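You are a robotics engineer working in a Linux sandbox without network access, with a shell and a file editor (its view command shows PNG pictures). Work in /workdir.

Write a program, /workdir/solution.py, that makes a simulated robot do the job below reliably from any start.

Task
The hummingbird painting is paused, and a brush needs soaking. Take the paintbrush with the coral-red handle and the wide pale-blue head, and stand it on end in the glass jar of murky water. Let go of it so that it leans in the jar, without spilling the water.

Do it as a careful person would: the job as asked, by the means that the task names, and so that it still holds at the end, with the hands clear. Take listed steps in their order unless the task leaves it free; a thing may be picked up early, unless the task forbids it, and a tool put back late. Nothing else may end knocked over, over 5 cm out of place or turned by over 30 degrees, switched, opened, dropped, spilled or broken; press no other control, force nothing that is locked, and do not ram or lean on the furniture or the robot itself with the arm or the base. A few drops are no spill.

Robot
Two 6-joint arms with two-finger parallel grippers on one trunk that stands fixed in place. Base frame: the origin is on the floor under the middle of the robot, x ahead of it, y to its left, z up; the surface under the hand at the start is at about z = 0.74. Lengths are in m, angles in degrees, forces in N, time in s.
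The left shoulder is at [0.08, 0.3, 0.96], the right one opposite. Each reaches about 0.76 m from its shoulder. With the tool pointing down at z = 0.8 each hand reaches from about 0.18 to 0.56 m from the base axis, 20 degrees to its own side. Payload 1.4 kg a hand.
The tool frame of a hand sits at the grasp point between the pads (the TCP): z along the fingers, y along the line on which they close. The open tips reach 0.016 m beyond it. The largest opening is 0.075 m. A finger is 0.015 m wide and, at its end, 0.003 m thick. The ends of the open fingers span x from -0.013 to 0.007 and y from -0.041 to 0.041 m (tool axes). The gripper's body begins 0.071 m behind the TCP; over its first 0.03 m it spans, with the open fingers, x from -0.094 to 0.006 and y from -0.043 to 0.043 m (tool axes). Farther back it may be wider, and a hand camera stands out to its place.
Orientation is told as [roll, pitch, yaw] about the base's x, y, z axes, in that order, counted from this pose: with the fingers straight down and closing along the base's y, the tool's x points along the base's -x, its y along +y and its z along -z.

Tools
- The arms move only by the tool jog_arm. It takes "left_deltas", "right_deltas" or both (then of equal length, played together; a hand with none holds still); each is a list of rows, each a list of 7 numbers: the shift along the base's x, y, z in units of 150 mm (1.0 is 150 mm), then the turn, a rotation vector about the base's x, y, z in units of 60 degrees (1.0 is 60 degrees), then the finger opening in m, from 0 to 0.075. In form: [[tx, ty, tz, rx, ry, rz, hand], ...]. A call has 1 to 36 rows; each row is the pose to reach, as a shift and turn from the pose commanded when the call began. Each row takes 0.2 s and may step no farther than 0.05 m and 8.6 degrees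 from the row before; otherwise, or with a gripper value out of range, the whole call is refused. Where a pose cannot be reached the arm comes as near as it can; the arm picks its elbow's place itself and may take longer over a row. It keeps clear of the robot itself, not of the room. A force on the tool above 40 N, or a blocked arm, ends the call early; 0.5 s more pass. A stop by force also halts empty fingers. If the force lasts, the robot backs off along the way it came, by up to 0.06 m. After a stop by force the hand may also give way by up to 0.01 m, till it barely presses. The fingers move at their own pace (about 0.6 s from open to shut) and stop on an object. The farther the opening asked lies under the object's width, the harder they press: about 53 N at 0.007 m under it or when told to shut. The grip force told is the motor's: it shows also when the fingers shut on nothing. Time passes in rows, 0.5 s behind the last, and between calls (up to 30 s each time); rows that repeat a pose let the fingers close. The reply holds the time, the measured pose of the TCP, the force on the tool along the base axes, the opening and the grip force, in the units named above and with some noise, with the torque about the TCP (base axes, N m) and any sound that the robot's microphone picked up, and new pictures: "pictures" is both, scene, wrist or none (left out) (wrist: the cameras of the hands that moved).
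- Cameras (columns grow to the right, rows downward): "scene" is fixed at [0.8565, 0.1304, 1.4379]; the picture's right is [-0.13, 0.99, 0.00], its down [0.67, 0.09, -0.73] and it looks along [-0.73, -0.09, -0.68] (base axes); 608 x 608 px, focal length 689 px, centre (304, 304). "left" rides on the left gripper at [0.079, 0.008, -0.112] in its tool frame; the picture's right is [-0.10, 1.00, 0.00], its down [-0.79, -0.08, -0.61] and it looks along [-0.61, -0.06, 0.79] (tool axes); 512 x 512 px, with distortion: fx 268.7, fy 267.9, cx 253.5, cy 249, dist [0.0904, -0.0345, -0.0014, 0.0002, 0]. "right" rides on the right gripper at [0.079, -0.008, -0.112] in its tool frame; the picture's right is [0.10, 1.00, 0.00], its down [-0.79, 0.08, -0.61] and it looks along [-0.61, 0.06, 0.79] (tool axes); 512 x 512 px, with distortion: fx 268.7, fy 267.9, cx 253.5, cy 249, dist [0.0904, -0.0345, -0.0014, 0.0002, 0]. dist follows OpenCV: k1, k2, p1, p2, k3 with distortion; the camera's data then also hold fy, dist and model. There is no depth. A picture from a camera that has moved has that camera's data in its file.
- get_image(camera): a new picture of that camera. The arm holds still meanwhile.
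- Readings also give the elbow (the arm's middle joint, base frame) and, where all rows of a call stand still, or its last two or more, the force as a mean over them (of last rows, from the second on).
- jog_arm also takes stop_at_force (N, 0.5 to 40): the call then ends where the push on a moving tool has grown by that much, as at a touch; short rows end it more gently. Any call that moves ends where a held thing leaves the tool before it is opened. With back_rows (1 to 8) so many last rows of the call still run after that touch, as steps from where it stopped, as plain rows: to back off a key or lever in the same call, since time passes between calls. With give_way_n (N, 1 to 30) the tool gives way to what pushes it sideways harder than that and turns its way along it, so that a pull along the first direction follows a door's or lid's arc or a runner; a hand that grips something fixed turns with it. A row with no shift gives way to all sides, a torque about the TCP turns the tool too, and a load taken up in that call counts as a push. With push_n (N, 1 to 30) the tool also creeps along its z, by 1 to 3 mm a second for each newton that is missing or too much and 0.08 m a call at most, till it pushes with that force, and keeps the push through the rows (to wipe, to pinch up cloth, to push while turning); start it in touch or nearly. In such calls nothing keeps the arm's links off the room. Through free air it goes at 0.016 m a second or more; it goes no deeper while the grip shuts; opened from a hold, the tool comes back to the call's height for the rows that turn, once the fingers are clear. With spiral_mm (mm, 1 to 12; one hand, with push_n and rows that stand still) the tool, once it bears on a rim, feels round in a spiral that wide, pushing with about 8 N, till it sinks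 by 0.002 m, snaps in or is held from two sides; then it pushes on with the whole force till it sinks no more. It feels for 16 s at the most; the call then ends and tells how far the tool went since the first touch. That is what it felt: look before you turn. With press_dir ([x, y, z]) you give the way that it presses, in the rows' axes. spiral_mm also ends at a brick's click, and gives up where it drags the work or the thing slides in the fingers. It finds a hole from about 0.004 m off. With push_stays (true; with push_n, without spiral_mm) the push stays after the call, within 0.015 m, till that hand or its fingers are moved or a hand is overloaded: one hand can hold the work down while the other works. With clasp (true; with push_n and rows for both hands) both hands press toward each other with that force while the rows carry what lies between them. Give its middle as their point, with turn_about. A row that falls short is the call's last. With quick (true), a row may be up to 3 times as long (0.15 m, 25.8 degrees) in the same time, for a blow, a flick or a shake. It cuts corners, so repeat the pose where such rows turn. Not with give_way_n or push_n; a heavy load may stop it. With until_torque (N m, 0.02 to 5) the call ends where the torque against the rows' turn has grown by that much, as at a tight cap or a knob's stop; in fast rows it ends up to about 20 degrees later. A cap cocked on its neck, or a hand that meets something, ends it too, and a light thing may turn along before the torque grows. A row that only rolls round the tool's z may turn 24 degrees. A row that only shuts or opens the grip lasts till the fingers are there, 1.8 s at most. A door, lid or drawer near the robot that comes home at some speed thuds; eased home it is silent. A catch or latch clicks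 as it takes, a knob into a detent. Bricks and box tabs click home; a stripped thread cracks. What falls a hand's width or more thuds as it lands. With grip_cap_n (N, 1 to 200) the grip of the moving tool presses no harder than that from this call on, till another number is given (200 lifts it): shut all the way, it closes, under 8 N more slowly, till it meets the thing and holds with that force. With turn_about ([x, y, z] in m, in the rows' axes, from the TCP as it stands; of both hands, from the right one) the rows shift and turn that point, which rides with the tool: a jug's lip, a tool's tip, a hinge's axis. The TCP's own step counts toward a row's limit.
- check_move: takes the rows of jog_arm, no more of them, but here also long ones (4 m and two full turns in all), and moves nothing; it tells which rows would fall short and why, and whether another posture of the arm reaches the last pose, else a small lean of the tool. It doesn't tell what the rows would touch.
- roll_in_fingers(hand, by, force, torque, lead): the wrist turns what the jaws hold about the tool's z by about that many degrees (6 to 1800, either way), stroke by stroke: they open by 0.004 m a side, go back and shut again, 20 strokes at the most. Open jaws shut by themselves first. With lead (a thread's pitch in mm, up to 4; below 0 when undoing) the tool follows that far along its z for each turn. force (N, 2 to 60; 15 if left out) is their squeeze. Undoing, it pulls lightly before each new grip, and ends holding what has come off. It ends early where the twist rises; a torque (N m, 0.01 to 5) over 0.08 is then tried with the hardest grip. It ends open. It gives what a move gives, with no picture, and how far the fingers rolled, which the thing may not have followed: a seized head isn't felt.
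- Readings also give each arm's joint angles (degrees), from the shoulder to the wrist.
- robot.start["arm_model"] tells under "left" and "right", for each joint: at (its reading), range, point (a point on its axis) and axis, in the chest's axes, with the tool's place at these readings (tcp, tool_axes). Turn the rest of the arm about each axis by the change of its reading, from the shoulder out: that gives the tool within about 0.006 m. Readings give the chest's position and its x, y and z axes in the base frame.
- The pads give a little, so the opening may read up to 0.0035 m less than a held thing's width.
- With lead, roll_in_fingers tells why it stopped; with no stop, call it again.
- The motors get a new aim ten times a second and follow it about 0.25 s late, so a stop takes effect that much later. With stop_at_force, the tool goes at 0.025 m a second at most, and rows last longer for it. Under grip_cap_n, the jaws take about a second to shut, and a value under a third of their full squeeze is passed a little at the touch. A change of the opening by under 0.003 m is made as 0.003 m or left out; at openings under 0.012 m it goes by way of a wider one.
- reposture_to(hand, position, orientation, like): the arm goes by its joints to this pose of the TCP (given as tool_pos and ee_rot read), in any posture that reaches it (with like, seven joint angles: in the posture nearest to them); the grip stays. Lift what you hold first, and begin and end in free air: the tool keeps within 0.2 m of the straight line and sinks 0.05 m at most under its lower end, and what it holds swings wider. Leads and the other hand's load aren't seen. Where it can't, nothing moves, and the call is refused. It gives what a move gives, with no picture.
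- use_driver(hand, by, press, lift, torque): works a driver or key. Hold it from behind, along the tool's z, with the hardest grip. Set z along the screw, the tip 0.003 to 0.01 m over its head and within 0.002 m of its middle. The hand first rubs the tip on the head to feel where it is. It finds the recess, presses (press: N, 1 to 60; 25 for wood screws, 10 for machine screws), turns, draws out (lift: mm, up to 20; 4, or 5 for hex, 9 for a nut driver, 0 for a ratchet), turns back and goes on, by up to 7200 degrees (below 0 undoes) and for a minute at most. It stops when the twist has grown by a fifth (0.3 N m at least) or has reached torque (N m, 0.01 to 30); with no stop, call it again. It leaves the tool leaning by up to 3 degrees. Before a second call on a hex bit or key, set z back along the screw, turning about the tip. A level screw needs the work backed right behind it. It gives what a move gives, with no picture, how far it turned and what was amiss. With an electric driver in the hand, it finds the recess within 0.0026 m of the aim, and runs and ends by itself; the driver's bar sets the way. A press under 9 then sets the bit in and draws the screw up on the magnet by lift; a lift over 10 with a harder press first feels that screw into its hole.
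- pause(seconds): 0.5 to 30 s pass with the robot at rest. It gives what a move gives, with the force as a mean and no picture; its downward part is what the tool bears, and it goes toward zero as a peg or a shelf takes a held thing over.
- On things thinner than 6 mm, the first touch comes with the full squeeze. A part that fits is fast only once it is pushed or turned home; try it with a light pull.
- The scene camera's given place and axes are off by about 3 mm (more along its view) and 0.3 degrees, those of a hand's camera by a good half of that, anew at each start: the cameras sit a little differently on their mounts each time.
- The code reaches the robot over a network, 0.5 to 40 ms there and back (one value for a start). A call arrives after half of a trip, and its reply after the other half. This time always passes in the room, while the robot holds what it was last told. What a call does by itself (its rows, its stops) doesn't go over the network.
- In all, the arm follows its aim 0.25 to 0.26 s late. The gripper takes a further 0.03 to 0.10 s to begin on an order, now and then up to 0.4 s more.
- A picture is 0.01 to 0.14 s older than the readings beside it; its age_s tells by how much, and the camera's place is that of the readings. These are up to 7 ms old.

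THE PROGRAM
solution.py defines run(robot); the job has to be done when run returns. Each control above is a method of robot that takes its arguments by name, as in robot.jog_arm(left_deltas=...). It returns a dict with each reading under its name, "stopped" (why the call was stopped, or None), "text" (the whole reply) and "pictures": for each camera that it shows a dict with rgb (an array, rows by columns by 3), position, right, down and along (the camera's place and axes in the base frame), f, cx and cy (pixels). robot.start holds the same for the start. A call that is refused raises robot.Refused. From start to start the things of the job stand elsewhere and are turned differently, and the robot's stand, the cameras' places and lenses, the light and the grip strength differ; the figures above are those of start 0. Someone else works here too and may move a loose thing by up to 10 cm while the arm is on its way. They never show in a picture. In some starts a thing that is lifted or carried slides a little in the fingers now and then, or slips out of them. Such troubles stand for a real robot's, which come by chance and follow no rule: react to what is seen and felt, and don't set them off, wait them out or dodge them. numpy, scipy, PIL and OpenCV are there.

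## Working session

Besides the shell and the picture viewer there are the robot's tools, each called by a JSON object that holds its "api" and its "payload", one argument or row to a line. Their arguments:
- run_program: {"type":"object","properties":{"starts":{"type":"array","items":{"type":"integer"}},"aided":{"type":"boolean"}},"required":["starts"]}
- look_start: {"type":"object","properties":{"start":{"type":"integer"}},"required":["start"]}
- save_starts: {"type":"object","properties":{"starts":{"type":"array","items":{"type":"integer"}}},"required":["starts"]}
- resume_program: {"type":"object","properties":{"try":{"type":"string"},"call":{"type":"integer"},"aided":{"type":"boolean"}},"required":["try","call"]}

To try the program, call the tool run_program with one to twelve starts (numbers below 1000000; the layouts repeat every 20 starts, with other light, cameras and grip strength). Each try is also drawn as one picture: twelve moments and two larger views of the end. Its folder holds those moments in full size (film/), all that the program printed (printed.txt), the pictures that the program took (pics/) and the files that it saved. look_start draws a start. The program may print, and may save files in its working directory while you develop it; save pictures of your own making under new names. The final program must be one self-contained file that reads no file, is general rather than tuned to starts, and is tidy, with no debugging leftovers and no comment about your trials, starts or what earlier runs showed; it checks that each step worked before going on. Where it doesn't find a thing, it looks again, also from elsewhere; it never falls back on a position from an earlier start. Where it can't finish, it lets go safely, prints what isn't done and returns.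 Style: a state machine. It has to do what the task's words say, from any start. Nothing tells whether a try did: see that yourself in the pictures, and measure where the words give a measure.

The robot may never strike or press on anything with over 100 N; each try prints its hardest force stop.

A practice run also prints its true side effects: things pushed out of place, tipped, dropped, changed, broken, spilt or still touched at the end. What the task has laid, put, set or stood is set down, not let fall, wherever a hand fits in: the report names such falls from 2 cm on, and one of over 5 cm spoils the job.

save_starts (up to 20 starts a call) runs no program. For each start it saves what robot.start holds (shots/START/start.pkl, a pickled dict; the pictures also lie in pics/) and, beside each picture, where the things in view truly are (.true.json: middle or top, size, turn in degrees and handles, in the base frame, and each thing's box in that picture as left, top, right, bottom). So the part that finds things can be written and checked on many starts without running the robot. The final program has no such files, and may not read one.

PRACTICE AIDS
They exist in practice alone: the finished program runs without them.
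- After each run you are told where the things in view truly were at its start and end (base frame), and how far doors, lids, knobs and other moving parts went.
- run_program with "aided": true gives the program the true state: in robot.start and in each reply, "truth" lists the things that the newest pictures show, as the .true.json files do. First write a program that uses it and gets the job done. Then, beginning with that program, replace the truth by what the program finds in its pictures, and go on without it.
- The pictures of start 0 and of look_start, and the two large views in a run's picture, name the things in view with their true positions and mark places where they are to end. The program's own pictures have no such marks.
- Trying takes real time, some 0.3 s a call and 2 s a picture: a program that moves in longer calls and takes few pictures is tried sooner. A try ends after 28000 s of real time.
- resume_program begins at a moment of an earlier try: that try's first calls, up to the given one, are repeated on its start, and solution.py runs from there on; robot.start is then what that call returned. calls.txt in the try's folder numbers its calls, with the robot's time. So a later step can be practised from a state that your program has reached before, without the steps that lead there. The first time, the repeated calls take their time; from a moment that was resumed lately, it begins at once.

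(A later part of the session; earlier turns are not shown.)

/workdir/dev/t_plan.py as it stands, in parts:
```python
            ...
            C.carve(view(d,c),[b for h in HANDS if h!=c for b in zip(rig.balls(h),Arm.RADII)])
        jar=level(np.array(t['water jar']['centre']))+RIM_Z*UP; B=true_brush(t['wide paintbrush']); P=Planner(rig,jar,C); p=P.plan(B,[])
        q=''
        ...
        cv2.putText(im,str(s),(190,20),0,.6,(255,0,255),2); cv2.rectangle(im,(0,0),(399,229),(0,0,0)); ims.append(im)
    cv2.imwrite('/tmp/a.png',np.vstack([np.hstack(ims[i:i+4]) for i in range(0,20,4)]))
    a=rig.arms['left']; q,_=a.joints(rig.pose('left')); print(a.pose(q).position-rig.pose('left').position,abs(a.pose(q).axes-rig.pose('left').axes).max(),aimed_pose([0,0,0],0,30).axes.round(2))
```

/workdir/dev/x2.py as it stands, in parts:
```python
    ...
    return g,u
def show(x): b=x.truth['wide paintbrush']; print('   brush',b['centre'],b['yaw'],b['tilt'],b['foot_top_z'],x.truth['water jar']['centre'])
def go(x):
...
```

```bash
cd /workdir && cut -c1-250 runs/005_start0/dbg.txt | grep -v '^    look'
```

```text
== survey None None 
    jog r 11 [-0.5, -44.1, 3.8] t 2.8 [300.1, -299.7, 1030.2] [-0.3, -7.2, 19.7] F [3.8, 1.4, 3.3] w 0.075  
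    jog l 9 [-3.0, 2.1, 3.8] t 5.1 [299.7, 302.3, 1030.6] [0.4, -7.6, -19.5] F [2.7, 0.7, 2.4] w 0.075  
  lying s:1.56/18hft [301.9, -138.0, 743.6] in tool None ERR [0.0, 1.3, -0.4]
  plan room 20 ('right', 0.116, 15, 1) None jar [475.8, -88.3, 834.0] true [ 0.475 -0.09   0.834]
== approach ('right', 0.116, 15, 1) None 
    jog r 22 [10.4, 118.4, -115.7] t 11.7 [311.5, -183.6, 916.7] [9.5, 4.8, -45.0] F [1.0, -0.1, 0.9] w 0.0324  
    jog r 13 [-8.6, 44.1, -58.2] t 14.8 [303.6, -138.5, 858.1] [0.9, 13.9, -83.0] F [1.3, -1.2, 1.7] w 0.0324  
  lying r:1.53/18hft [303.6, -124.5, 750.8] in tool [-8.3, -0.0, 95.5] ERR [1.7, 14.8, 6.8]
    jog r 1 [-0.1, 14.8, 5.3] t 15.6 [300.5, -124.4, 861.5] [-0.2, 14.8, -82.4] F [-3.5, -1.8, -0.7] w 0.0324  
  lying r:1.56/18hft [303.1, -123.7, 748.8] in tool [-24.5, 3.0, 97.0] ERR [1.2, 15.6, 4.8]
    jog r 2 [2.5, 1.4, -50.0] t 16.6 [307.1, -121.1, 814.2] [0.4, 15.1, -82.3] F [-0.5, -0.8, 2.5] w 0.0324  
  lying r:1.56/18hft [301.5, -126.1, 749.4] in tool [-16.9, -6.6, 49.4] ERR [-0.4, 13.3, 5.4]
    jog r 2 [-5.7, -4.2, -34.2] t 17.6 [300.4, -124.0, 780.7] [-0.1, 15.2, -82.2] F [-0.9, 1.1, 1.9] w 0.0324  
== straddle ('right', 0.116, 15, 1) None 
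  lying r:1.54/18hft [301.0, -129.1, 749.6] in tool [-9.1, -0.1, 16.7] ERR [-0.9, 10.2, 5.6]
    jog r 1 [0.0, 0.0, -2.0] t 18.4 [300.1, -124.2, 777.3] [-0.3, 15.2, -82.2] F [1.5, 1.5, 0.6] w 0.0324  
    jog r 1 [0.0, 0.0, -2.0] t 19.1 [299.6, -124.3, 775.2] [-0.3, 15.2, -82.2] F [-0.2, 1.1, 2.8] w 0.0324  
    jog r 1 [0.0, 0.0, -2.0] t 19.8 [300.5, -125.5, 773.0] [-0.2, 15.2, -82.2] F [0.7, 1.1, 1.7] w 0.0324  
    jog r 1 [0.0, 0.0, -2.0] t 20.5 [300.4, -125.5, 771.6] [-0.3, 15.2, -82.2] F [0.0, 0.5, 2.2] w 0.0324  
    jog r 1 [0.0, 0.0, -2.0] t 21.3 [300.5, -125.5, 769.1] [-0.3, 15.2, -82.2] F [-0.2, 1.1, 1.9] w 0.0324  
    jog r 1 [0.0, 0.0, -2.0] t 22.0 [300.8, -125.5, 768.0] [-0.3, 15.2, -82.2] F [-0.6, 1.4, 1.9] w 0.0324  
    jog r 1 [0.0, 0.0, -2.0] t 22.7 [300.0, -125.6, 765.0] [-0.3, 15.1, -82.2] F [-1.1, 0.4, 3.7] w 0.0324  
    jog r 1 [0.0, 0.0, -2.0] t 23.4 [300.0, -126.0, 763.1] [-0.4, 15.1, -82.2] F [-1.2, 1.1, 1.4] w 0.0324  
    jog r 1 [0.0, 0.0, -2.0] t 24.2 [300.1, -125.9, 762.7] [-0.3, 15.2, -82.2] F [0.3, -0.5, 4.9] w 0.0324  
    jog r 1 [0.0, 0.0, -2.0] t 24.9 [299.9, -125.5, 762.6] [-0.3, 15.2, -82.1] F [-2.2, -0.8, 5.8] w 0.0323  
    jog r 1 [0.0, 0.0, 3.0] t 25.6 [300.0, -125.8, 763.0] [-0.3, 15.2, -82.1] F [-0.8, 0.5, 2.8] w 0.0324  
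  lying r:1.50/17ft [300.2, -129.5, 743.9] in tool [-4.6, -0.2, 5.4] ERR [-1.6, 9.8, -0.1]
== pick_up ('right', 0.116, 15, 1) None 
    jog r 1 [0.0, 0.0, 0.0] t 26.6 [300.0, -124.7, 763.3] [-0.2, 15.2, -82.1] F [0.1, -0.1, 1.8] w 0.0049  
    jog r 3 [0.0, 0.0, 40.0] t 27.7 [295.2, -126.3, 796.1] [-1.1, 15.0, -82.3] F [3.3, 0.4, -4.1] w 0.0049  
  fit B ['r:1.22/7hf'] J [] tip-jar [-196.1, 69.8, -77.6] lean 77 place 113 tilt 29 ERR tip [-4.0, 11.7, 15.0] mid [-2.8, 8.6, 4.1] ax 7 jar [0.8, 1.7]
== carry ('right', 0.116, 15, 1) None 
    jog r 22 [148.3, 43.8, 144.7] t 32.8 [447.1, -81.8, 946.3] [20.8, -18.9, -12.3] F [-4.7, -3.0, -3.4] w 0.0049  
    jog r 11 [63.8, 9.4, 50.0] t 35.5 [510.2, -73.0, 993.4] [1.2, -38.8, 26.1] F [3.1, 1.3, 1.7] w 0.0049  
    jog l 16 [68.5, -246.1, 14.4] t 39.3 [368.0, 57.8, 1045.5] [0.3, -43.2, -53.6] F [3.7, -0.2, 3.0] w 0.075  
== insert ('right', 0.116, 15, 1) None 
  fit B ['l:0.92/14hft', 'r:1.27/7hf'] J ['s:0.88/48'] tip-jar [10.8, 4.0, 37.4] lean 20 place 112 tilt 31 ERR tip [5.4, 5.1, -3.8] mid [2.3, 2.7, -2.3] ax 2 jar [0.9, 1.8]
    jog r 1 [-4.1, 3.1, 6.3] t 40.6 [506.8, -70.8, 1004.8] [-0.9, -37.1, 28.0] F [0.4, 0.2, 0.0] w 0.0049  
  fit B ['l:1.01/13hft', 'r:1.43/8hf'] J ['s:0.90/48'] tip-jar [5.0, 2.9, 50.2] lean 21 place 112 tilt 31 ERR tip [3.6, 5.4, -3.6] mid [1.5, 3.3, -2.5] ax 2 jar [0.8, 1.7]
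    jog r 4 [0.3, -0.8, -35.6] t 42.1 [506.0, -69.8, 971.5] [-0.9, -36.3, 28.0] F [5.3, 2.5, 2.0] w 0.0049  
  fit B ['l:0.97/13hft', 'r:1.29/7hf'] J ['s:0.90/48'] tip-jar [3.7, 2.4, 16.5] lean 22 place 112 tilt 31 ERR tip [4.6, 5.7, -4.0] mid [1.4, 3.6, -2.5] ax 2 jar [0.8, 1.7]
    jog r 4 [-3.3, -3.7, -36.6] t 43.7 [501.6, -73.7, 932.4] [-0.8, -35.5, 27.8] F [2.7, 1.4, 2.6] w 0.0049  
  fit B ['l:1.09/13hft', 'r:1.35/8hf'] J ['s:0.82/46', 'r:0.72/36'] tip-jar [-9.5, -8.5, -16.4] lean 25 place 112 tilt 32 ERR tip [-1.3, -1.6, 1.4] mid [-2.6, -0.7, 1.8] ax 1 jar [0.8, 1.7]
    jog r 1 [5.7, 2.6, -1.8] t 44.8 [507.2, -71.6, 927.3] [1.1, -37.5, 26.4] F [1.2, 0.5, 0.1] w 0.0049  
  fit B ['l:1.06/12hft', 'r:1.29/8hf'] J ['s:0.83/46', 'r:0.73/34'] tip-jar [-3.1, -1.9, -22.3] lean 22 place 112 tilt 32 ERR tip [-2.4, -1.6, 1.9] mid [-4.6, -1.3, 2.6] ax 1 jar [0.8, 1.7]
    jog r 3 [-2.9, -1.1, -25.8] t 46.2 [506.5, -72.1, 908.9] [1.1, -38.4, 26.3] F [1.0, 2.2, 2.7] w 0.0049  
  fit B ['l:1.09/13hft', 'r:1.43/8hf'] J ['s:0.77/44', 'r:0.78/38'] tip-jar [0.9, -0.1, -44.1] lean 21 place 113 tilt 33 ERR tip [0.3, -0.5, -1.4] mid [-1.8, 0.6, -0.9] ax 1 jar [0.7, 1.6]
    jog r 1 [-5.3, -3.0, -4.4] t 47.2 [502.1, -73.6, 901.8] [1.3, -37.5, 25.9] F [0.3, 0.9, 1.8] w 0.0049  
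  fit B ['l:1.01/13hft', 'r:1.30/8hf'] J ['s:0.78/44', 'r:0.89/42'] tip-jar [-5.0, -2.9, -50.3] lean 22 place 112 tilt 33 ERR tip [-0.3, -0.6, -1.2] mid [-2.2, 0.7, -0.7] ax 1 jar [0.7, 1.7]
    jog r 4 [-10.2, -5.9, -33.5] t 48.9 [492.8, -80.1, 870.1] [2.0, -37.6, 25.3] F [0.7, 0.1, 3.2] w 0.0049  
  fit B ['l:0.58/10ft', 'r:0.91/6'] J ['s:0.70/40', 'r:0.75/44'] tip-jar [-15.1, -7.7, -99.5] lean 20 place 128 tilt 35 ERR tip [0.2, -0.6, -19.4] mid [-4.4, -1.8, -17.5] ax 3 jar [0.6, 1.6]
    jog r 2 [2.9, 4.2, 14.2] t 50.1 [494.2, -77.8, 880.5] [1.5, -35.9, 25.7] F [-4.8, -2.3, -1.0] w 0.0049  
  fit B ['l:0.57/11f', 'r:0.97/7f'] J ['s:0.71/41', 'r:0.91/47'] tip-jar [-8.9, -6.5, -75.1] lean 21 place 114 tilt 36 ERR tip [5.4, 1.8, -5.6] mid [0.2, 0.4, -3.4] ax 3 jar [0.6, 1.6]
== release ('right', 0.116, 15, 1) None 
    jog r 1 [0.0, 0.0, 0.0] t 51.7 [494.0, -78.1, 880.6] [1.5, -35.9, 25.8] F [-3.7, -2.2, -1.2] w 0.0319  
    jog r 7 [-36.1, -19.5, 86.7] t 53.6 [457.6, -97.8, 957.1] [1.4, -34.6, 25.8] F [-1.0, -0.9, -2.7] w 0.0319  
    jog l 16 [-68.2, 243.2, -15.6] t 57.4 [300.5, 294.3, 1025.4] [-0.8, -7.4, -19.8] F [0.4, -1.4, -0.5] w 0.075  
== survey ('right', 0.116, 15, 1) None 
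    jog r 19 [-157.7, -202.3, 72.6] t 61.7 [302.7, -297.3, 1035.9] [-0.1, -8.5, 19.8] F [1.1, 1.0, 0.0] w 0.0319  
  stands False
    jog l 17 [29.4, -144.4, 24.4] t 68.3 [328.3, 155.0, 1053.4] [0.0, -14.4, -5.1] F [-1.8, 2.1, -3.4] w 0.075  
    jog r 17 [27.4, 147.4, 14.1] t 72.3 [324.0, -152.9, 1051.3] [0.2, -13.9, 5.6] F [-4.4, -3.9, -5.3] w 0.0319  
  fit B ['l:0.88/17ft', 'r:0.66/11'] J ['s:0.90/48', 'l:0.76/47', 'r:0.81/41'] tip-jar [-27.5, -14.6, -92.8] lean 32 ERR tip [4.0, 0.0, -2.1] mid [0.8, -0.1, -0.2] ax 2 jar [0.8, 1.7]
  fit B ['l:0.86/17ft', 'r:0.51/8'] J ['s:0.90/48', 'l:0.76/47', 'r:0.81/41'] tip-jar [-26.9, -15.5, -93.7] lean 32 ERR tip [4.6, -0.8, -3.0] mid [0.6, -0.4, -0.9] ax 3 jar [0.8, 1.7]
  stands True
== finish ('right', 0.116, 15, 1) None 
    jog l 17 [-28.4, 145.1, -23.5] t 79.0 [304.7, 298.6, 1029.2] [0.7, -8.2, -19.7] F [2.3, -0.3, 1.7] w 0.075  
    jog r 17 [-24.2, -147.4, -21.5] t 82.9 [303.7, -297.7, 1028.8] [-0.3, -7.9, 19.7] F [2.3, 0.6, 2.6] w 0.0319  
```

View /workdir/runs/005_start3/film.png

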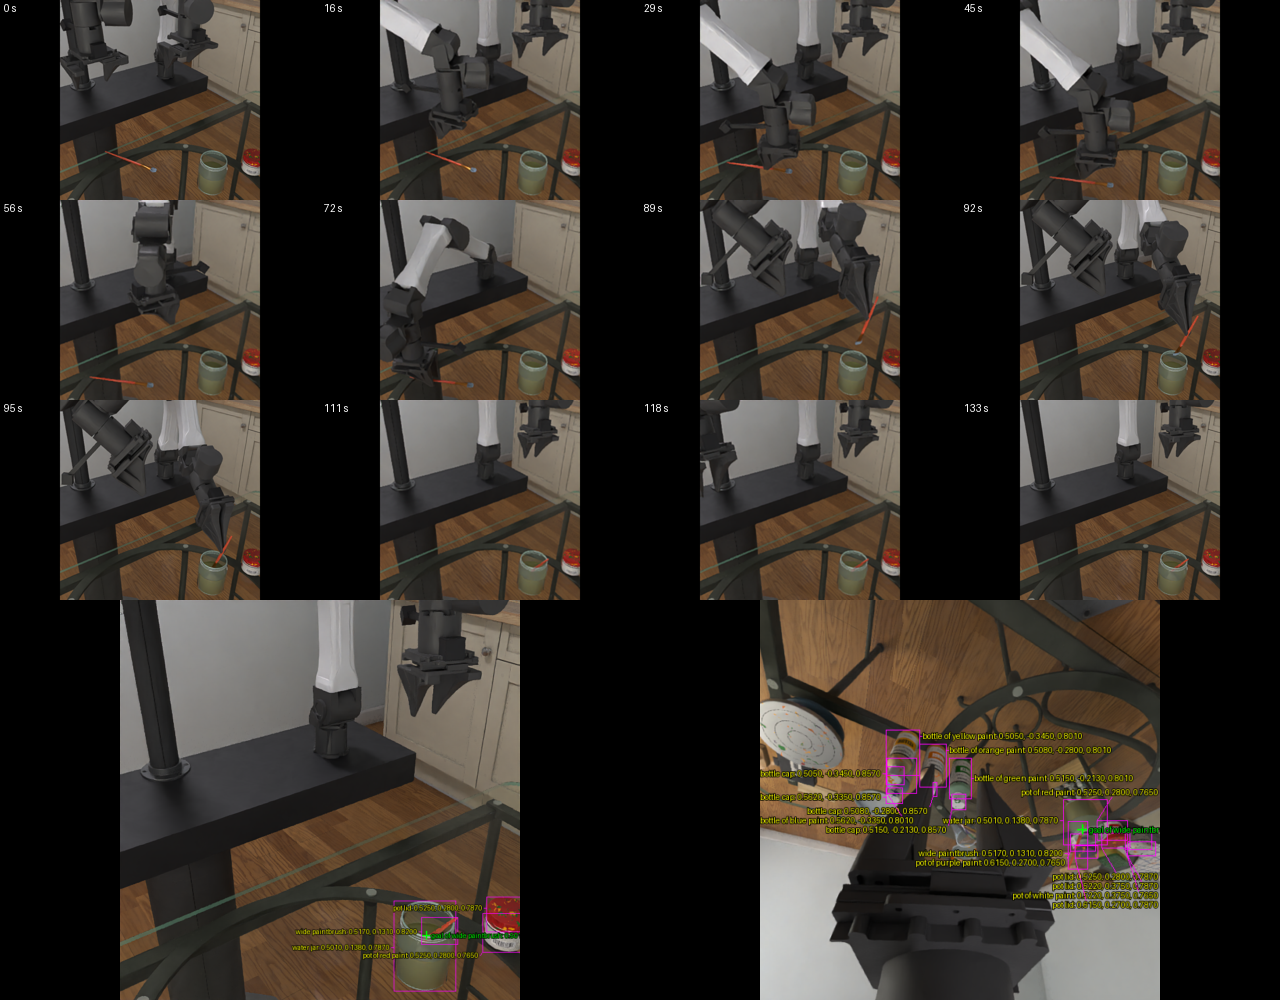

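```bash
cd /workdir && cat > dev/lk.py <<'E'
"""lk.py RUN COLS SIZE idx... -> /tmp/a.png ; with no idx lists looks"""
import sys,pickle,numpy as np,cv2
L=pickle.load(open(f'/workdir/runs/{sys.argv[1]}/log.pkl','rb'))
if len(sys.argv)==2:
    for i,(c,d) in enumerate(L):
        b=d['T'].get('wide paintbrush',{}); print(i,c,d['state'],d['time_s'],b.get('centre'),b.get('yaw'),b.get('tilt'),b.get('foot_top_z'),d['T'].get('water jar',{}).get('centre'))
else:
    cols,size=int(sys.argv[2]),int(sys.argv[3]); ims=[]
    for i in map(int,sys.argv[4:]):
        c,d=L[i]; im=cv2.resize(d['pictures'][c]['rgb'][...,::-1].copy(),(size,size),interpolation=cv2.INTER_AREA); cv2.putText(im,f"{i} {c} {d['state']}",(4,16),0,.5,(0,255,255),1); ims.append(im)
    ims+=[0*ims[0]]*(-len(ims)%cols)
    cv2.imwrite('/tmp/a.png',np.vstack([np.hstack(ims[i:i+cols]) for i in range(0,len(ims),cols)]))
E
python3 dev/lk.py 005_start0 | awk 'NR<12 || NR%3==0'; python3 dev/lk.py 005_start0 4 400 7 8 10 11 9 19 20 31 32 34 35 37 38 39 40 41; cut -c1-250 runs/005_start3/dbg.txt | grep -v '^    look' | grep -v 'jog . 1 .0.0, 0.0, -2.0'
```

```text
0 scene survey 5.1 [0.299, -0.116, 0.744] 97.0 0 [0.739, 0.748] [0.475, -0.09, 0.787]
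1 left survey 5.1 [0.299, -0.116, 0.744] 97.0 0 [0.739, 0.748] [0.475, -0.09, 0.787]
2 right survey 5.1 [0.299, -0.116, 0.744] 97.0 0 [0.739, 0.748] [0.475, -0.09, 0.787]
3 right approach 14.8 [0.299, -0.116, 0.744] 97.0 0 [0.739, 0.748] [0.475, -0.09, 0.787]
4 right approach 15.6 [0.299, -0.116, 0.744] 97.0 0 [0.739, 0.748] [0.475, -0.09, 0.787]
5 right approach 16.6 [0.299, -0.116, 0.744] 97.0 0 [0.739, 0.748] [0.475, -0.09, 0.787]
6 right straddle 17.6 [0.299, -0.116, 0.744] 97.0 0 [0.739, 0.748] [0.475, -0.09, 0.787]
7 right straddle 25.6 [0.299, -0.116, 0.744] 97.0 0 [0.739, 0.748] [0.475, -0.09, 0.787]
8 right pick_up 27.7 [0.295, -0.118, 0.773] 98.0 20 [0.739, 0.808] [0.475, -0.09, 0.787]
9 scene insert 39.3 [0.512, -0.077, 0.961] -156.0 68 [0.874, 1.047] [0.475, -0.09, 0.787]
10 left insert 39.3 [0.512, -0.077, 0.961] -156.0 68 [0.874, 1.047] [0.475, -0.09, 0.787]
11 right insert 39.3 [0.512, -0.077, 0.961] -156.0 68 [0.874, 1.047] [0.475, -0.09, 0.787]
14 right insert 40.6 [0.508, -0.075, 0.973] -151.0 67 [0.887, 1.058] [0.475, -0.09, 0.787]
17 right insert 42.1 [0.507, -0.075, 0.939] -151.0 66 [0.854, 1.024] [0.475, -0.09, 0.787]
20 right insert 43.7 [0.501, -0.078, 0.9] -151.0 65 [0.815, 0.985] [0.475, -0.09, 0.787]
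23 right insert 44.8 [0.507, -0.075, 0.895] -155.0 67 [0.809, 0.981] [0.475, -0.09, 0.787]
26 right insert 46.2 [0.507, -0.075, 0.877] -155.0 68 [0.791, 0.963] [0.475, -0.09, 0.787]
29 right insert 47.2 [0.503, -0.077, 0.87] -155.0 67 [0.784, 0.955] [0.475, -0.09, 0.787]
32 right insert 48.9 [0.493, -0.083, 0.839] -157.0 67 [0.753, 0.925] [0.475, -0.09, 0.787]
35 right insert 50.1 [0.495, -0.083, 0.849] -156.0 66 [0.764, 0.934] [0.475, -0.09, 0.787]
38 right survey 61.7 [0.49, -0.082, 0.82] -154.0 56 [0.742, 0.899] [0.475, -0.09, 0.787]
41 right survey 72.3 [0.49, -0.082, 0.82] -154.0 56 [0.742, 0.899] [0.475, -0.09, 0.787]
== survey None None 
    jog r 22 [38.1, -220.6, 3.8] t 5.0 [300.4, -300.2, 1030.0] [-0.2, -7.7, 20.0] F [2.9, 1.7, 2.5] w 0.075  
    jog r 1 [0.0, 0.0, -0.0] t 5.7 [300.5, -300.3, 1029.9] [-0.2, -7.7, 20.0] F [1.3, 0.5, 1.3] w 0.075  
    jog l 16 [17.4, 121.6, 3.7] t 9.4 [300.3, 299.2, 1030.6] [0.1, -7.4, -20.1] F [2.6, -0.7, 2.0] w 0.075  
  lying s:1.57/18hft [273.5, -14.1, 743.5] in tool None ERR [1.3, -3.1, -0.5]
  plan room 12 ('right', 0.085, 0, -1) [0.36, -0.06, 0.74] jar [501.0, 136.7, 834.0] true [0.501 0.138 0.834]
== approach ('right', 0.085, 0, -1) [0.36, -0.06, 0.74] 
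    jog r 22 [13.2, 273.4, -154.6] t 16.2 [310.8, -28.5, 877.5] [1.1, -0.9, 27.0] F [-3.7, -5.0, -0.1] w 0.0325  
    jog r 3 [-16.1, 25.3, -19.7] t 17.3 [296.2, -2.7, 857.2] [0.5, -0.1, 28.0] F [-2.4, -3.6, -0.3] w 0.0325  
  lying r:1.50/17hf [274.3, -19.4, 736.5] in tool [31.4, -5.6, 108.6] ERR [2.1, -8.4, -7.5]
    jog r 1 [2.0, -4.1, -8.7] t 18.1 [298.9, -3.8, 851.5] [0.2, -0.5, 27.8] F [0.6, 0.6, 0.6] w 0.0325  
  lying r:1.56/17hf [277.5, -19.6, 732.1] in tool [31.4, -4.4, 107.2] ERR [5.2, -8.6, -11.9]
    jog r 2 [2.4, -3.2, -57.4] t 19.1 [302.3, -5.6, 793.8] [0.2, -0.6, 27.7] F [-0.4, 0.7, 2.1] w 0.0325  
  lying r:1.54/17hf [283.7, -16.4, 729.7] in tool [26.2, -1.1, 51.9] ERR [11.4, -5.4, -14.3]
    jog r 2 [5.3, 1.6, -34.1] t 20.3 [303.7, -7.9, 757.6] [-0.6, 1.4, 27.5] F [-5.9, -5.8, 3.0] w 0.0325  
== straddle ('right', 0.085, 0, -1) [0.36, -0.06, 0.74] 
  lying r:1.54/17hf [287.8, -13.9, 729.0] in tool [20.2, 2.3, 16.9] ERR [15.5, -2.9, -15.0]
    jog r 1 [8.1, 6.3, 1.4] t 21.1 [312.6, -1.4, 758.3] [0.2, -0.3, 27.1] F [-6.0, -5.3, 2.2] w 0.0325  
  lying r:1.50/17hf [287.9, -13.7, 728.9] in tool [31.8, 0.2, 17.2] ERR [15.6, -2.7, -15.1]
    jog r 1 [0.0, 0.0, 3.0] t 24.1 [313.4, 0.1, 757.4] [0.3, -0.6, 27.1] F [-0.6, -0.5, 1.4] w 0.0325  
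  lying r:1.47/16hf [288.1, -13.4, 728.9] in tool [32.9, -0.6, 16.2] ERR [15.9, -2.4, -15.1]
== pick_up ('right', 0.085, 0, -1) [0.36, -0.06, 0.74] 
    jog r 1 [0.0, 0.0, 0.0] t 25.3 [313.4, 1.8, 757.1] [0.5, -0.9, 27.2] F [0.6, -0.1, 1.1] w 0.0054  
    jog r 3 [0.0, 0.0, 40.0] t 26.5 [311.0, -2.1, 787.4] [0.0, 0.5, 27.1] F [-1.3, -2.2, -0.8] w 0.0053  
  fit B ['r:1.08/9'] J [] tip-jar [-112.1, -101.5, -61.0] lean 88 place 82 tilt 1 ERR tip [16.5, -2.5, 2.2] mid [16.2, -2.0, 1.4] ax 1 jar [0.0, -1.3]
== lay_down ('right', 0.085, 0, -1) [0.36, -0.06, 0.74] 
    jog r 10 [52.0, -52.7, 18.2] t 29.1 [363.8, -52.7, 807.7] [0.1, -1.4, 44.9] F [3.6, 3.5, -1.0] w 0.0053  
  fit B ['r:1.06/10'] J [] tip-jar [-73.7, -130.2, -38.0] lean 90 place 83 tilt 1 ERR tip [15.0, 2.5, 5.3] mid [14.2, 3.2, 1.3] ax 2 jar [0.0, -1.3]
    jog r 2 [-1.3, -1.8, -32.1] t 30.1 [366.1, -52.1, 785.5] [-0.1, -2.4, 45.7] F [0.6, 0.2, 2.3] w 0.0053  
    jog r 1 [0.0, 0.0, 3.0] t 42.6 [366.7, -52.2, 756.4] [-0.1, -2.2, 45.7] F [-1.9, 0.1, 1.9] w 0.0053  
    jog r 1 [0.0, 0.0, 0.0] t 43.6 [371.3, -56.2, 756.9] [-0.9, -2.4, 46.2] F [0.4, -1.5, 1.6] w 0.0323  
    jog r 4 [0.0, 0.0, 50.0] t 44.9 [365.1, -59.6, 794.2] [-0.6, -0.7, 46.3] F [0.2, 0.1, -2.3] w 0.0323  
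== survey ('right', 0.085, 0, -1) [0.36, -0.06, 0.74] 
    jog r 22 [-65.1, -240.4, 235.8] t 49.9 [302.8, -295.3, 1037.1] [0.3, -9.1, 19.4] F [1.7, 1.7, 1.0] w 0.0323  
  lying s:1.57/18hft [335.8, -78.6, 743.5] in tool None ERR [1.1, -2.7, -0.5]
  plan room 20 ('left', 0.116, 0, 1) None jar [501.0, 136.7, 834.0] true [0.501 0.138 0.834]
== approach ('left', 0.116, 0, 1) None 
    jog l 22 [91.2, -234.7, -95.3] t 56.1 [388.2, 68.7, 934.8] [1.1, -2.7, -96.8] F [-4.7, 4.5, -1.9] w 0.0323  
    jog l 11 [-52.1, -140.6, -79.3] t 58.9 [338.9, -71.2, 857.4] [-0.1, -0.7, -133.7] F [-6.5, 10.4, -0.9] w 0.0323  
  lying l:1.57/18hft [332.2, -85.8, 751.1] in tool [-9.9, 5.4, 94.5] ERR [-2.5, -9.9, 7.1]
    jog l 1 [-4.0, -11.7, 5.7] t 59.7 [337.1, -86.3, 864.4] [0.6, -0.3, -134.3] F [3.9, -4.0, 1.1] w 0.0323  
  lying l:1.51/17ft [331.5, -86.2, 751.9] in tool [0.8, -5.2, 100.5] ERR [-3.1, -10.3, 7.9]
    jog l 2 [-2.8, 3.0, -50.5] t 60.7 [333.7, -85.2, 817.3] [0.3, -0.1, -133.5] F [1.5, -1.8, 1.7] w 0.0323  
  lying l:1.55/17ft [330.9, -85.5, 752.1] in tool [1.9, -2.1, 53.2] ERR [-3.8, -9.6, 8.1]
    jog l 2 [-0.0, 2.6, -35.2] t 61.7 [333.2, -83.1, 781.1] [-0.3, 0.0, -133.4] F [-4.8, 9.4, 1.7] w 0.0323  
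== straddle ('left', 0.116, 0, 1) None 
  lying l:1.52/17ft [331.3, -83.4, 751.0] in tool [2.5, -1.0, 18.1] ERR [-3.4, -7.5, 7.0]
    jog l 1 [0.0, 0.0, 3.0] t 72.0 [333.1, -83.6, 760.3] [-0.3, 0.1, -133.4] F [-2.0, 1.8, 2.7] w 0.0321  
  lying l:1.45/17ft [331.6, -83.7, 751.4] in tool [2.9, -1.0, -3.1] ERR [-3.1, -7.8, 7.4]
== pick_up ('left', 0.116, 0, 1) None 
    jog l 1 [0.0, 0.0, 0.0] t 73.0 [333.1, -84.2, 760.0] [-0.2, 0.1, -133.4] F [-1.9, 2.5, 1.8] w 0.0046  
    jog l 3 [0.0, 0.0, 40.0] t 74.2 [330.7, -78.2, 782.5] [-2.0, 0.6, -133.4] F [-0.3, -0.1, -1.6] w 0.0046  
  fit B ['l:1.19/7f'] J [] tip-jar [-91.7, -131.5, -62.5] lean 91 place 119 tilt 0 ERR tip [-4.9, -4.0, 9.7] mid [-3.8, -5.1, 5.3] ax 3 jar [0.0, -1.3]
== carry ('left', 0.116, 0, 1) None 
    jog l 22 [129.8, 71.4, 144.8] t 79.2 [460.6, -11.0, 931.1] [21.7, -24.3, -83.7] F [4.3, -3.7, 0.7] w 0.0046  
    jog l 22 [73.7, 130.3, 62.5] t 84.2 [535.0, 119.1, 1007.9] [3.5, -68.5, -22.9] F [-3.5, 0.8, 1.1] w 0.0046  
    jog r 19 [107.9, 276.9, 7.6] t 88.5 [403.8, -21.6, 1042.0] [0.3, -42.3, 59.5] F [-3.5, -2.2, -2.3] w 0.0323  
== insert ('left', 0.116, 0, 1) None 
  fit B ['s:1.54/18hft', 'l:1.00/8f', 'r:1.05/11hf'] J ['s:0.92/48', 'r:0.69/44'] tip-jar [9.7, -5.4, 55.1] lean 20 place 118 tilt 1 ERR tip [1.5, -2.0, -1.6] mid [0.4, -0.7, -1.0] ax 1 jar [0.0, -1.2]
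    jog l 2 [-0.9, 5.8, -11.0] t 89.8 [535.6, 125.1, 998.1] [-0.1, -67.4, -18.8] F [0.1, -2.3, 1.8] w 0.0046  
  fit B ['s:1.56/18hft', 'l:0.95/7f', 'r:1.13/11hf'] J ['s:0.92/48', 'r:0.70/44'] tip-jar [7.2, -1.5, 46.5] lean 21 place 118 tilt 1 ERR tip [0.3, -1.5, -1.7] mid [-0.7, 0.3, -1.1] ax 1 jar [0.0, -1.2]
    jog l 4 [-1.7, -0.8, -32.0] t 91.5 [533.3, 125.7, 962.3] [-0.5, -65.7, -18.7] F [-2.2, -0.6, 2.7] w 0.0046  
  fit B ['s:1.55/18hft', 'l:1.00/8f', 'r:1.35/17hft'] J ['s:0.91/48', 'r:0.67/38'] tip-jar [1.1, 0.4, 10.3] lean 22 place 118 tilt 2 ERR tip [-0.3, -1.2, -2.5] mid [-0.5, 1.1, -2.2] ax 1 jar [0.2, -1.5]
    jog l 4 [-3.3, -0.7, -30.1] t 93.2 [529.9, 124.7, 931.8] [-0.4, -65.9, -18.9] F [-0.1, 0.3, 2.8] w 0.0046  
  fit B ['s:1.35/18hft', 'l:0.98/7f', 'r:1.17/16hft'] J ['s:0.89/47'] tip-jar [-0.3, 0.6, -18.0] lean 23 place 118 tilt 2 ERR tip [0.2, -1.9, -0.8] mid [0.3, -0.6, -0.7] ax 1 jar [0.2, -1.5]
    jog l 4 [-7.8, 2.2, -29.6] t 94.8 [522.9, 126.9, 901.6] [-0.4, -66.4, -18.9] F [0.2, 0.3, 3.0] w 0.0046  
  fit B ['s:1.32/18hft', 'l:0.85/8hf', 'r:1.19/16hft'] J ['s:0.87/48'] tip-jar [-3.5, 0.9, -43.5] lean 23 place 106 tilt 5 ERR tip [4.0, -4.7, 3.7] mid [3.6, -4.3, 3.9] ax 0 jar [0.2, -1.5]
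    jog l 5 [-13.2, 6.5, -40.2] t 96.8 [509.9, 131.6, 861.0] [-1.3, -67.2, -17.9] F [0.3, 0.0, 4.0] w 0.0046  
  fit B ['s:0.82/15t', 'l:0.67/8', 'r:0.78/13t'] J ['s:0.74/42'] tip-jar [-17.2, 7.5, -86.9] lean 22 place 117 tilt 2 ERR tip [1.1, -0.9, 1.9] mid [0.9, -0.7, 2.0] ax 0 jar [-0.1, -0.9]
== release ('left', 0.116, 0, 1) None 
    jog l 1 [0.0, 0.0, 0.0] t 98.1 [510.3, 132.6, 860.5] [-1.3, -67.2, -17.8] F [0.6, 0.0, 1.3] w 0.0316  
    jog l 6 [-60.9, 21.2, 57.1] t 99.8 [451.8, 153.6, 914.3] [-1.2, -67.1, -17.9] F [6.8, -1.0, -3.4] w 0.0316  
    jog r 18 [-104.3, -279.1, -12.4] t 104.0 [307.1, -296.1, 1031.3] [0.3, -8.9, 20.6] F [1.7, 0.4, 1.5] w 0.0323  
== survey ('left', 0.116, 0, 1) None 
    jog l 22 [-66.3, 110.1, 51.8] t 108.9 [380.5, 262.2, 961.0] [4.6, -24.3, -20.7] F [-0.5, -1.0, -2.3] w 0.0316  
    jog l 10 [-85.3, 36.4, 64.2] t 111.5 [295.0, 298.8, 1026.5] [0.2, -7.1, -20.0] F [-0.3, -0.2, -2.8] w 0.0316  
  fit B ['s:0.60/6hf', 'r:0.66/13f'] J ['s:0.89/48', 'r:0.74/44'] tip-jar [-7.7, -0.5, -39.9] lean 37 ERR tip [24.3, -12.8, 50.8] mid [29.4, -12.0, 47.6] ax 4 jar [-0.3, -1.1]
  stands False
    jog r 17 [23.2, 146.3, 18.8] t 118.4 [325.0, -151.2, 1050.1] [0.1, -13.3, 5.0] F [-0.2, -1.0, -0.3] w 0.0323  
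    jog l 18 [34.8, -149.0, 23.1] t 122.5 [329.8, 153.0, 1053.4] [-0.5, -14.5, -5.1] F [-0.8, 2.3, -1.8] w 0.0316  
  fit B ['l:0.90/17ft', 'r:0.87/17ft'] J ['s:0.89/48', 'l:0.92/47', 'r:0.76/41'] tip-jar [-31.1, 13.2, -91.1] lean 34 ERR tip [0.8, 0.8, -0.4] mid [1.0, 0.0, -0.7] ax 0 jar [-0.0, -1.2]
  fit B ['l:0.91/17ft', 'r:0.86/14t'] J ['s:0.89/48', 'l:0.92/47', 'r:0.76/41'] tip-jar [-31.2, 12.8, -89.8] lean 35 ERR tip [0.8, 0.4, 0.8] mid [1.5, -0.2, 0.2] ax 1 jar [-0.0, -1.2]
  stands True
== finish ('left', 0.116, 0, 1) None 
    jog l 17 [-29.8, 147.0, -23.4] t 129.3 [302.8, 297.6, 1029.6] [0.8, -7.9, -19.7] F [0.9, -1.7, 1.5] w 0.0316  
    jog r 17 [-25.0, -149.1, -20.2] t 133.2 [304.5, -300.8, 1030.5] [-0.4, -8.4, 19.7] F [3.6, 0.8, 1.9] w 0.0323  
```

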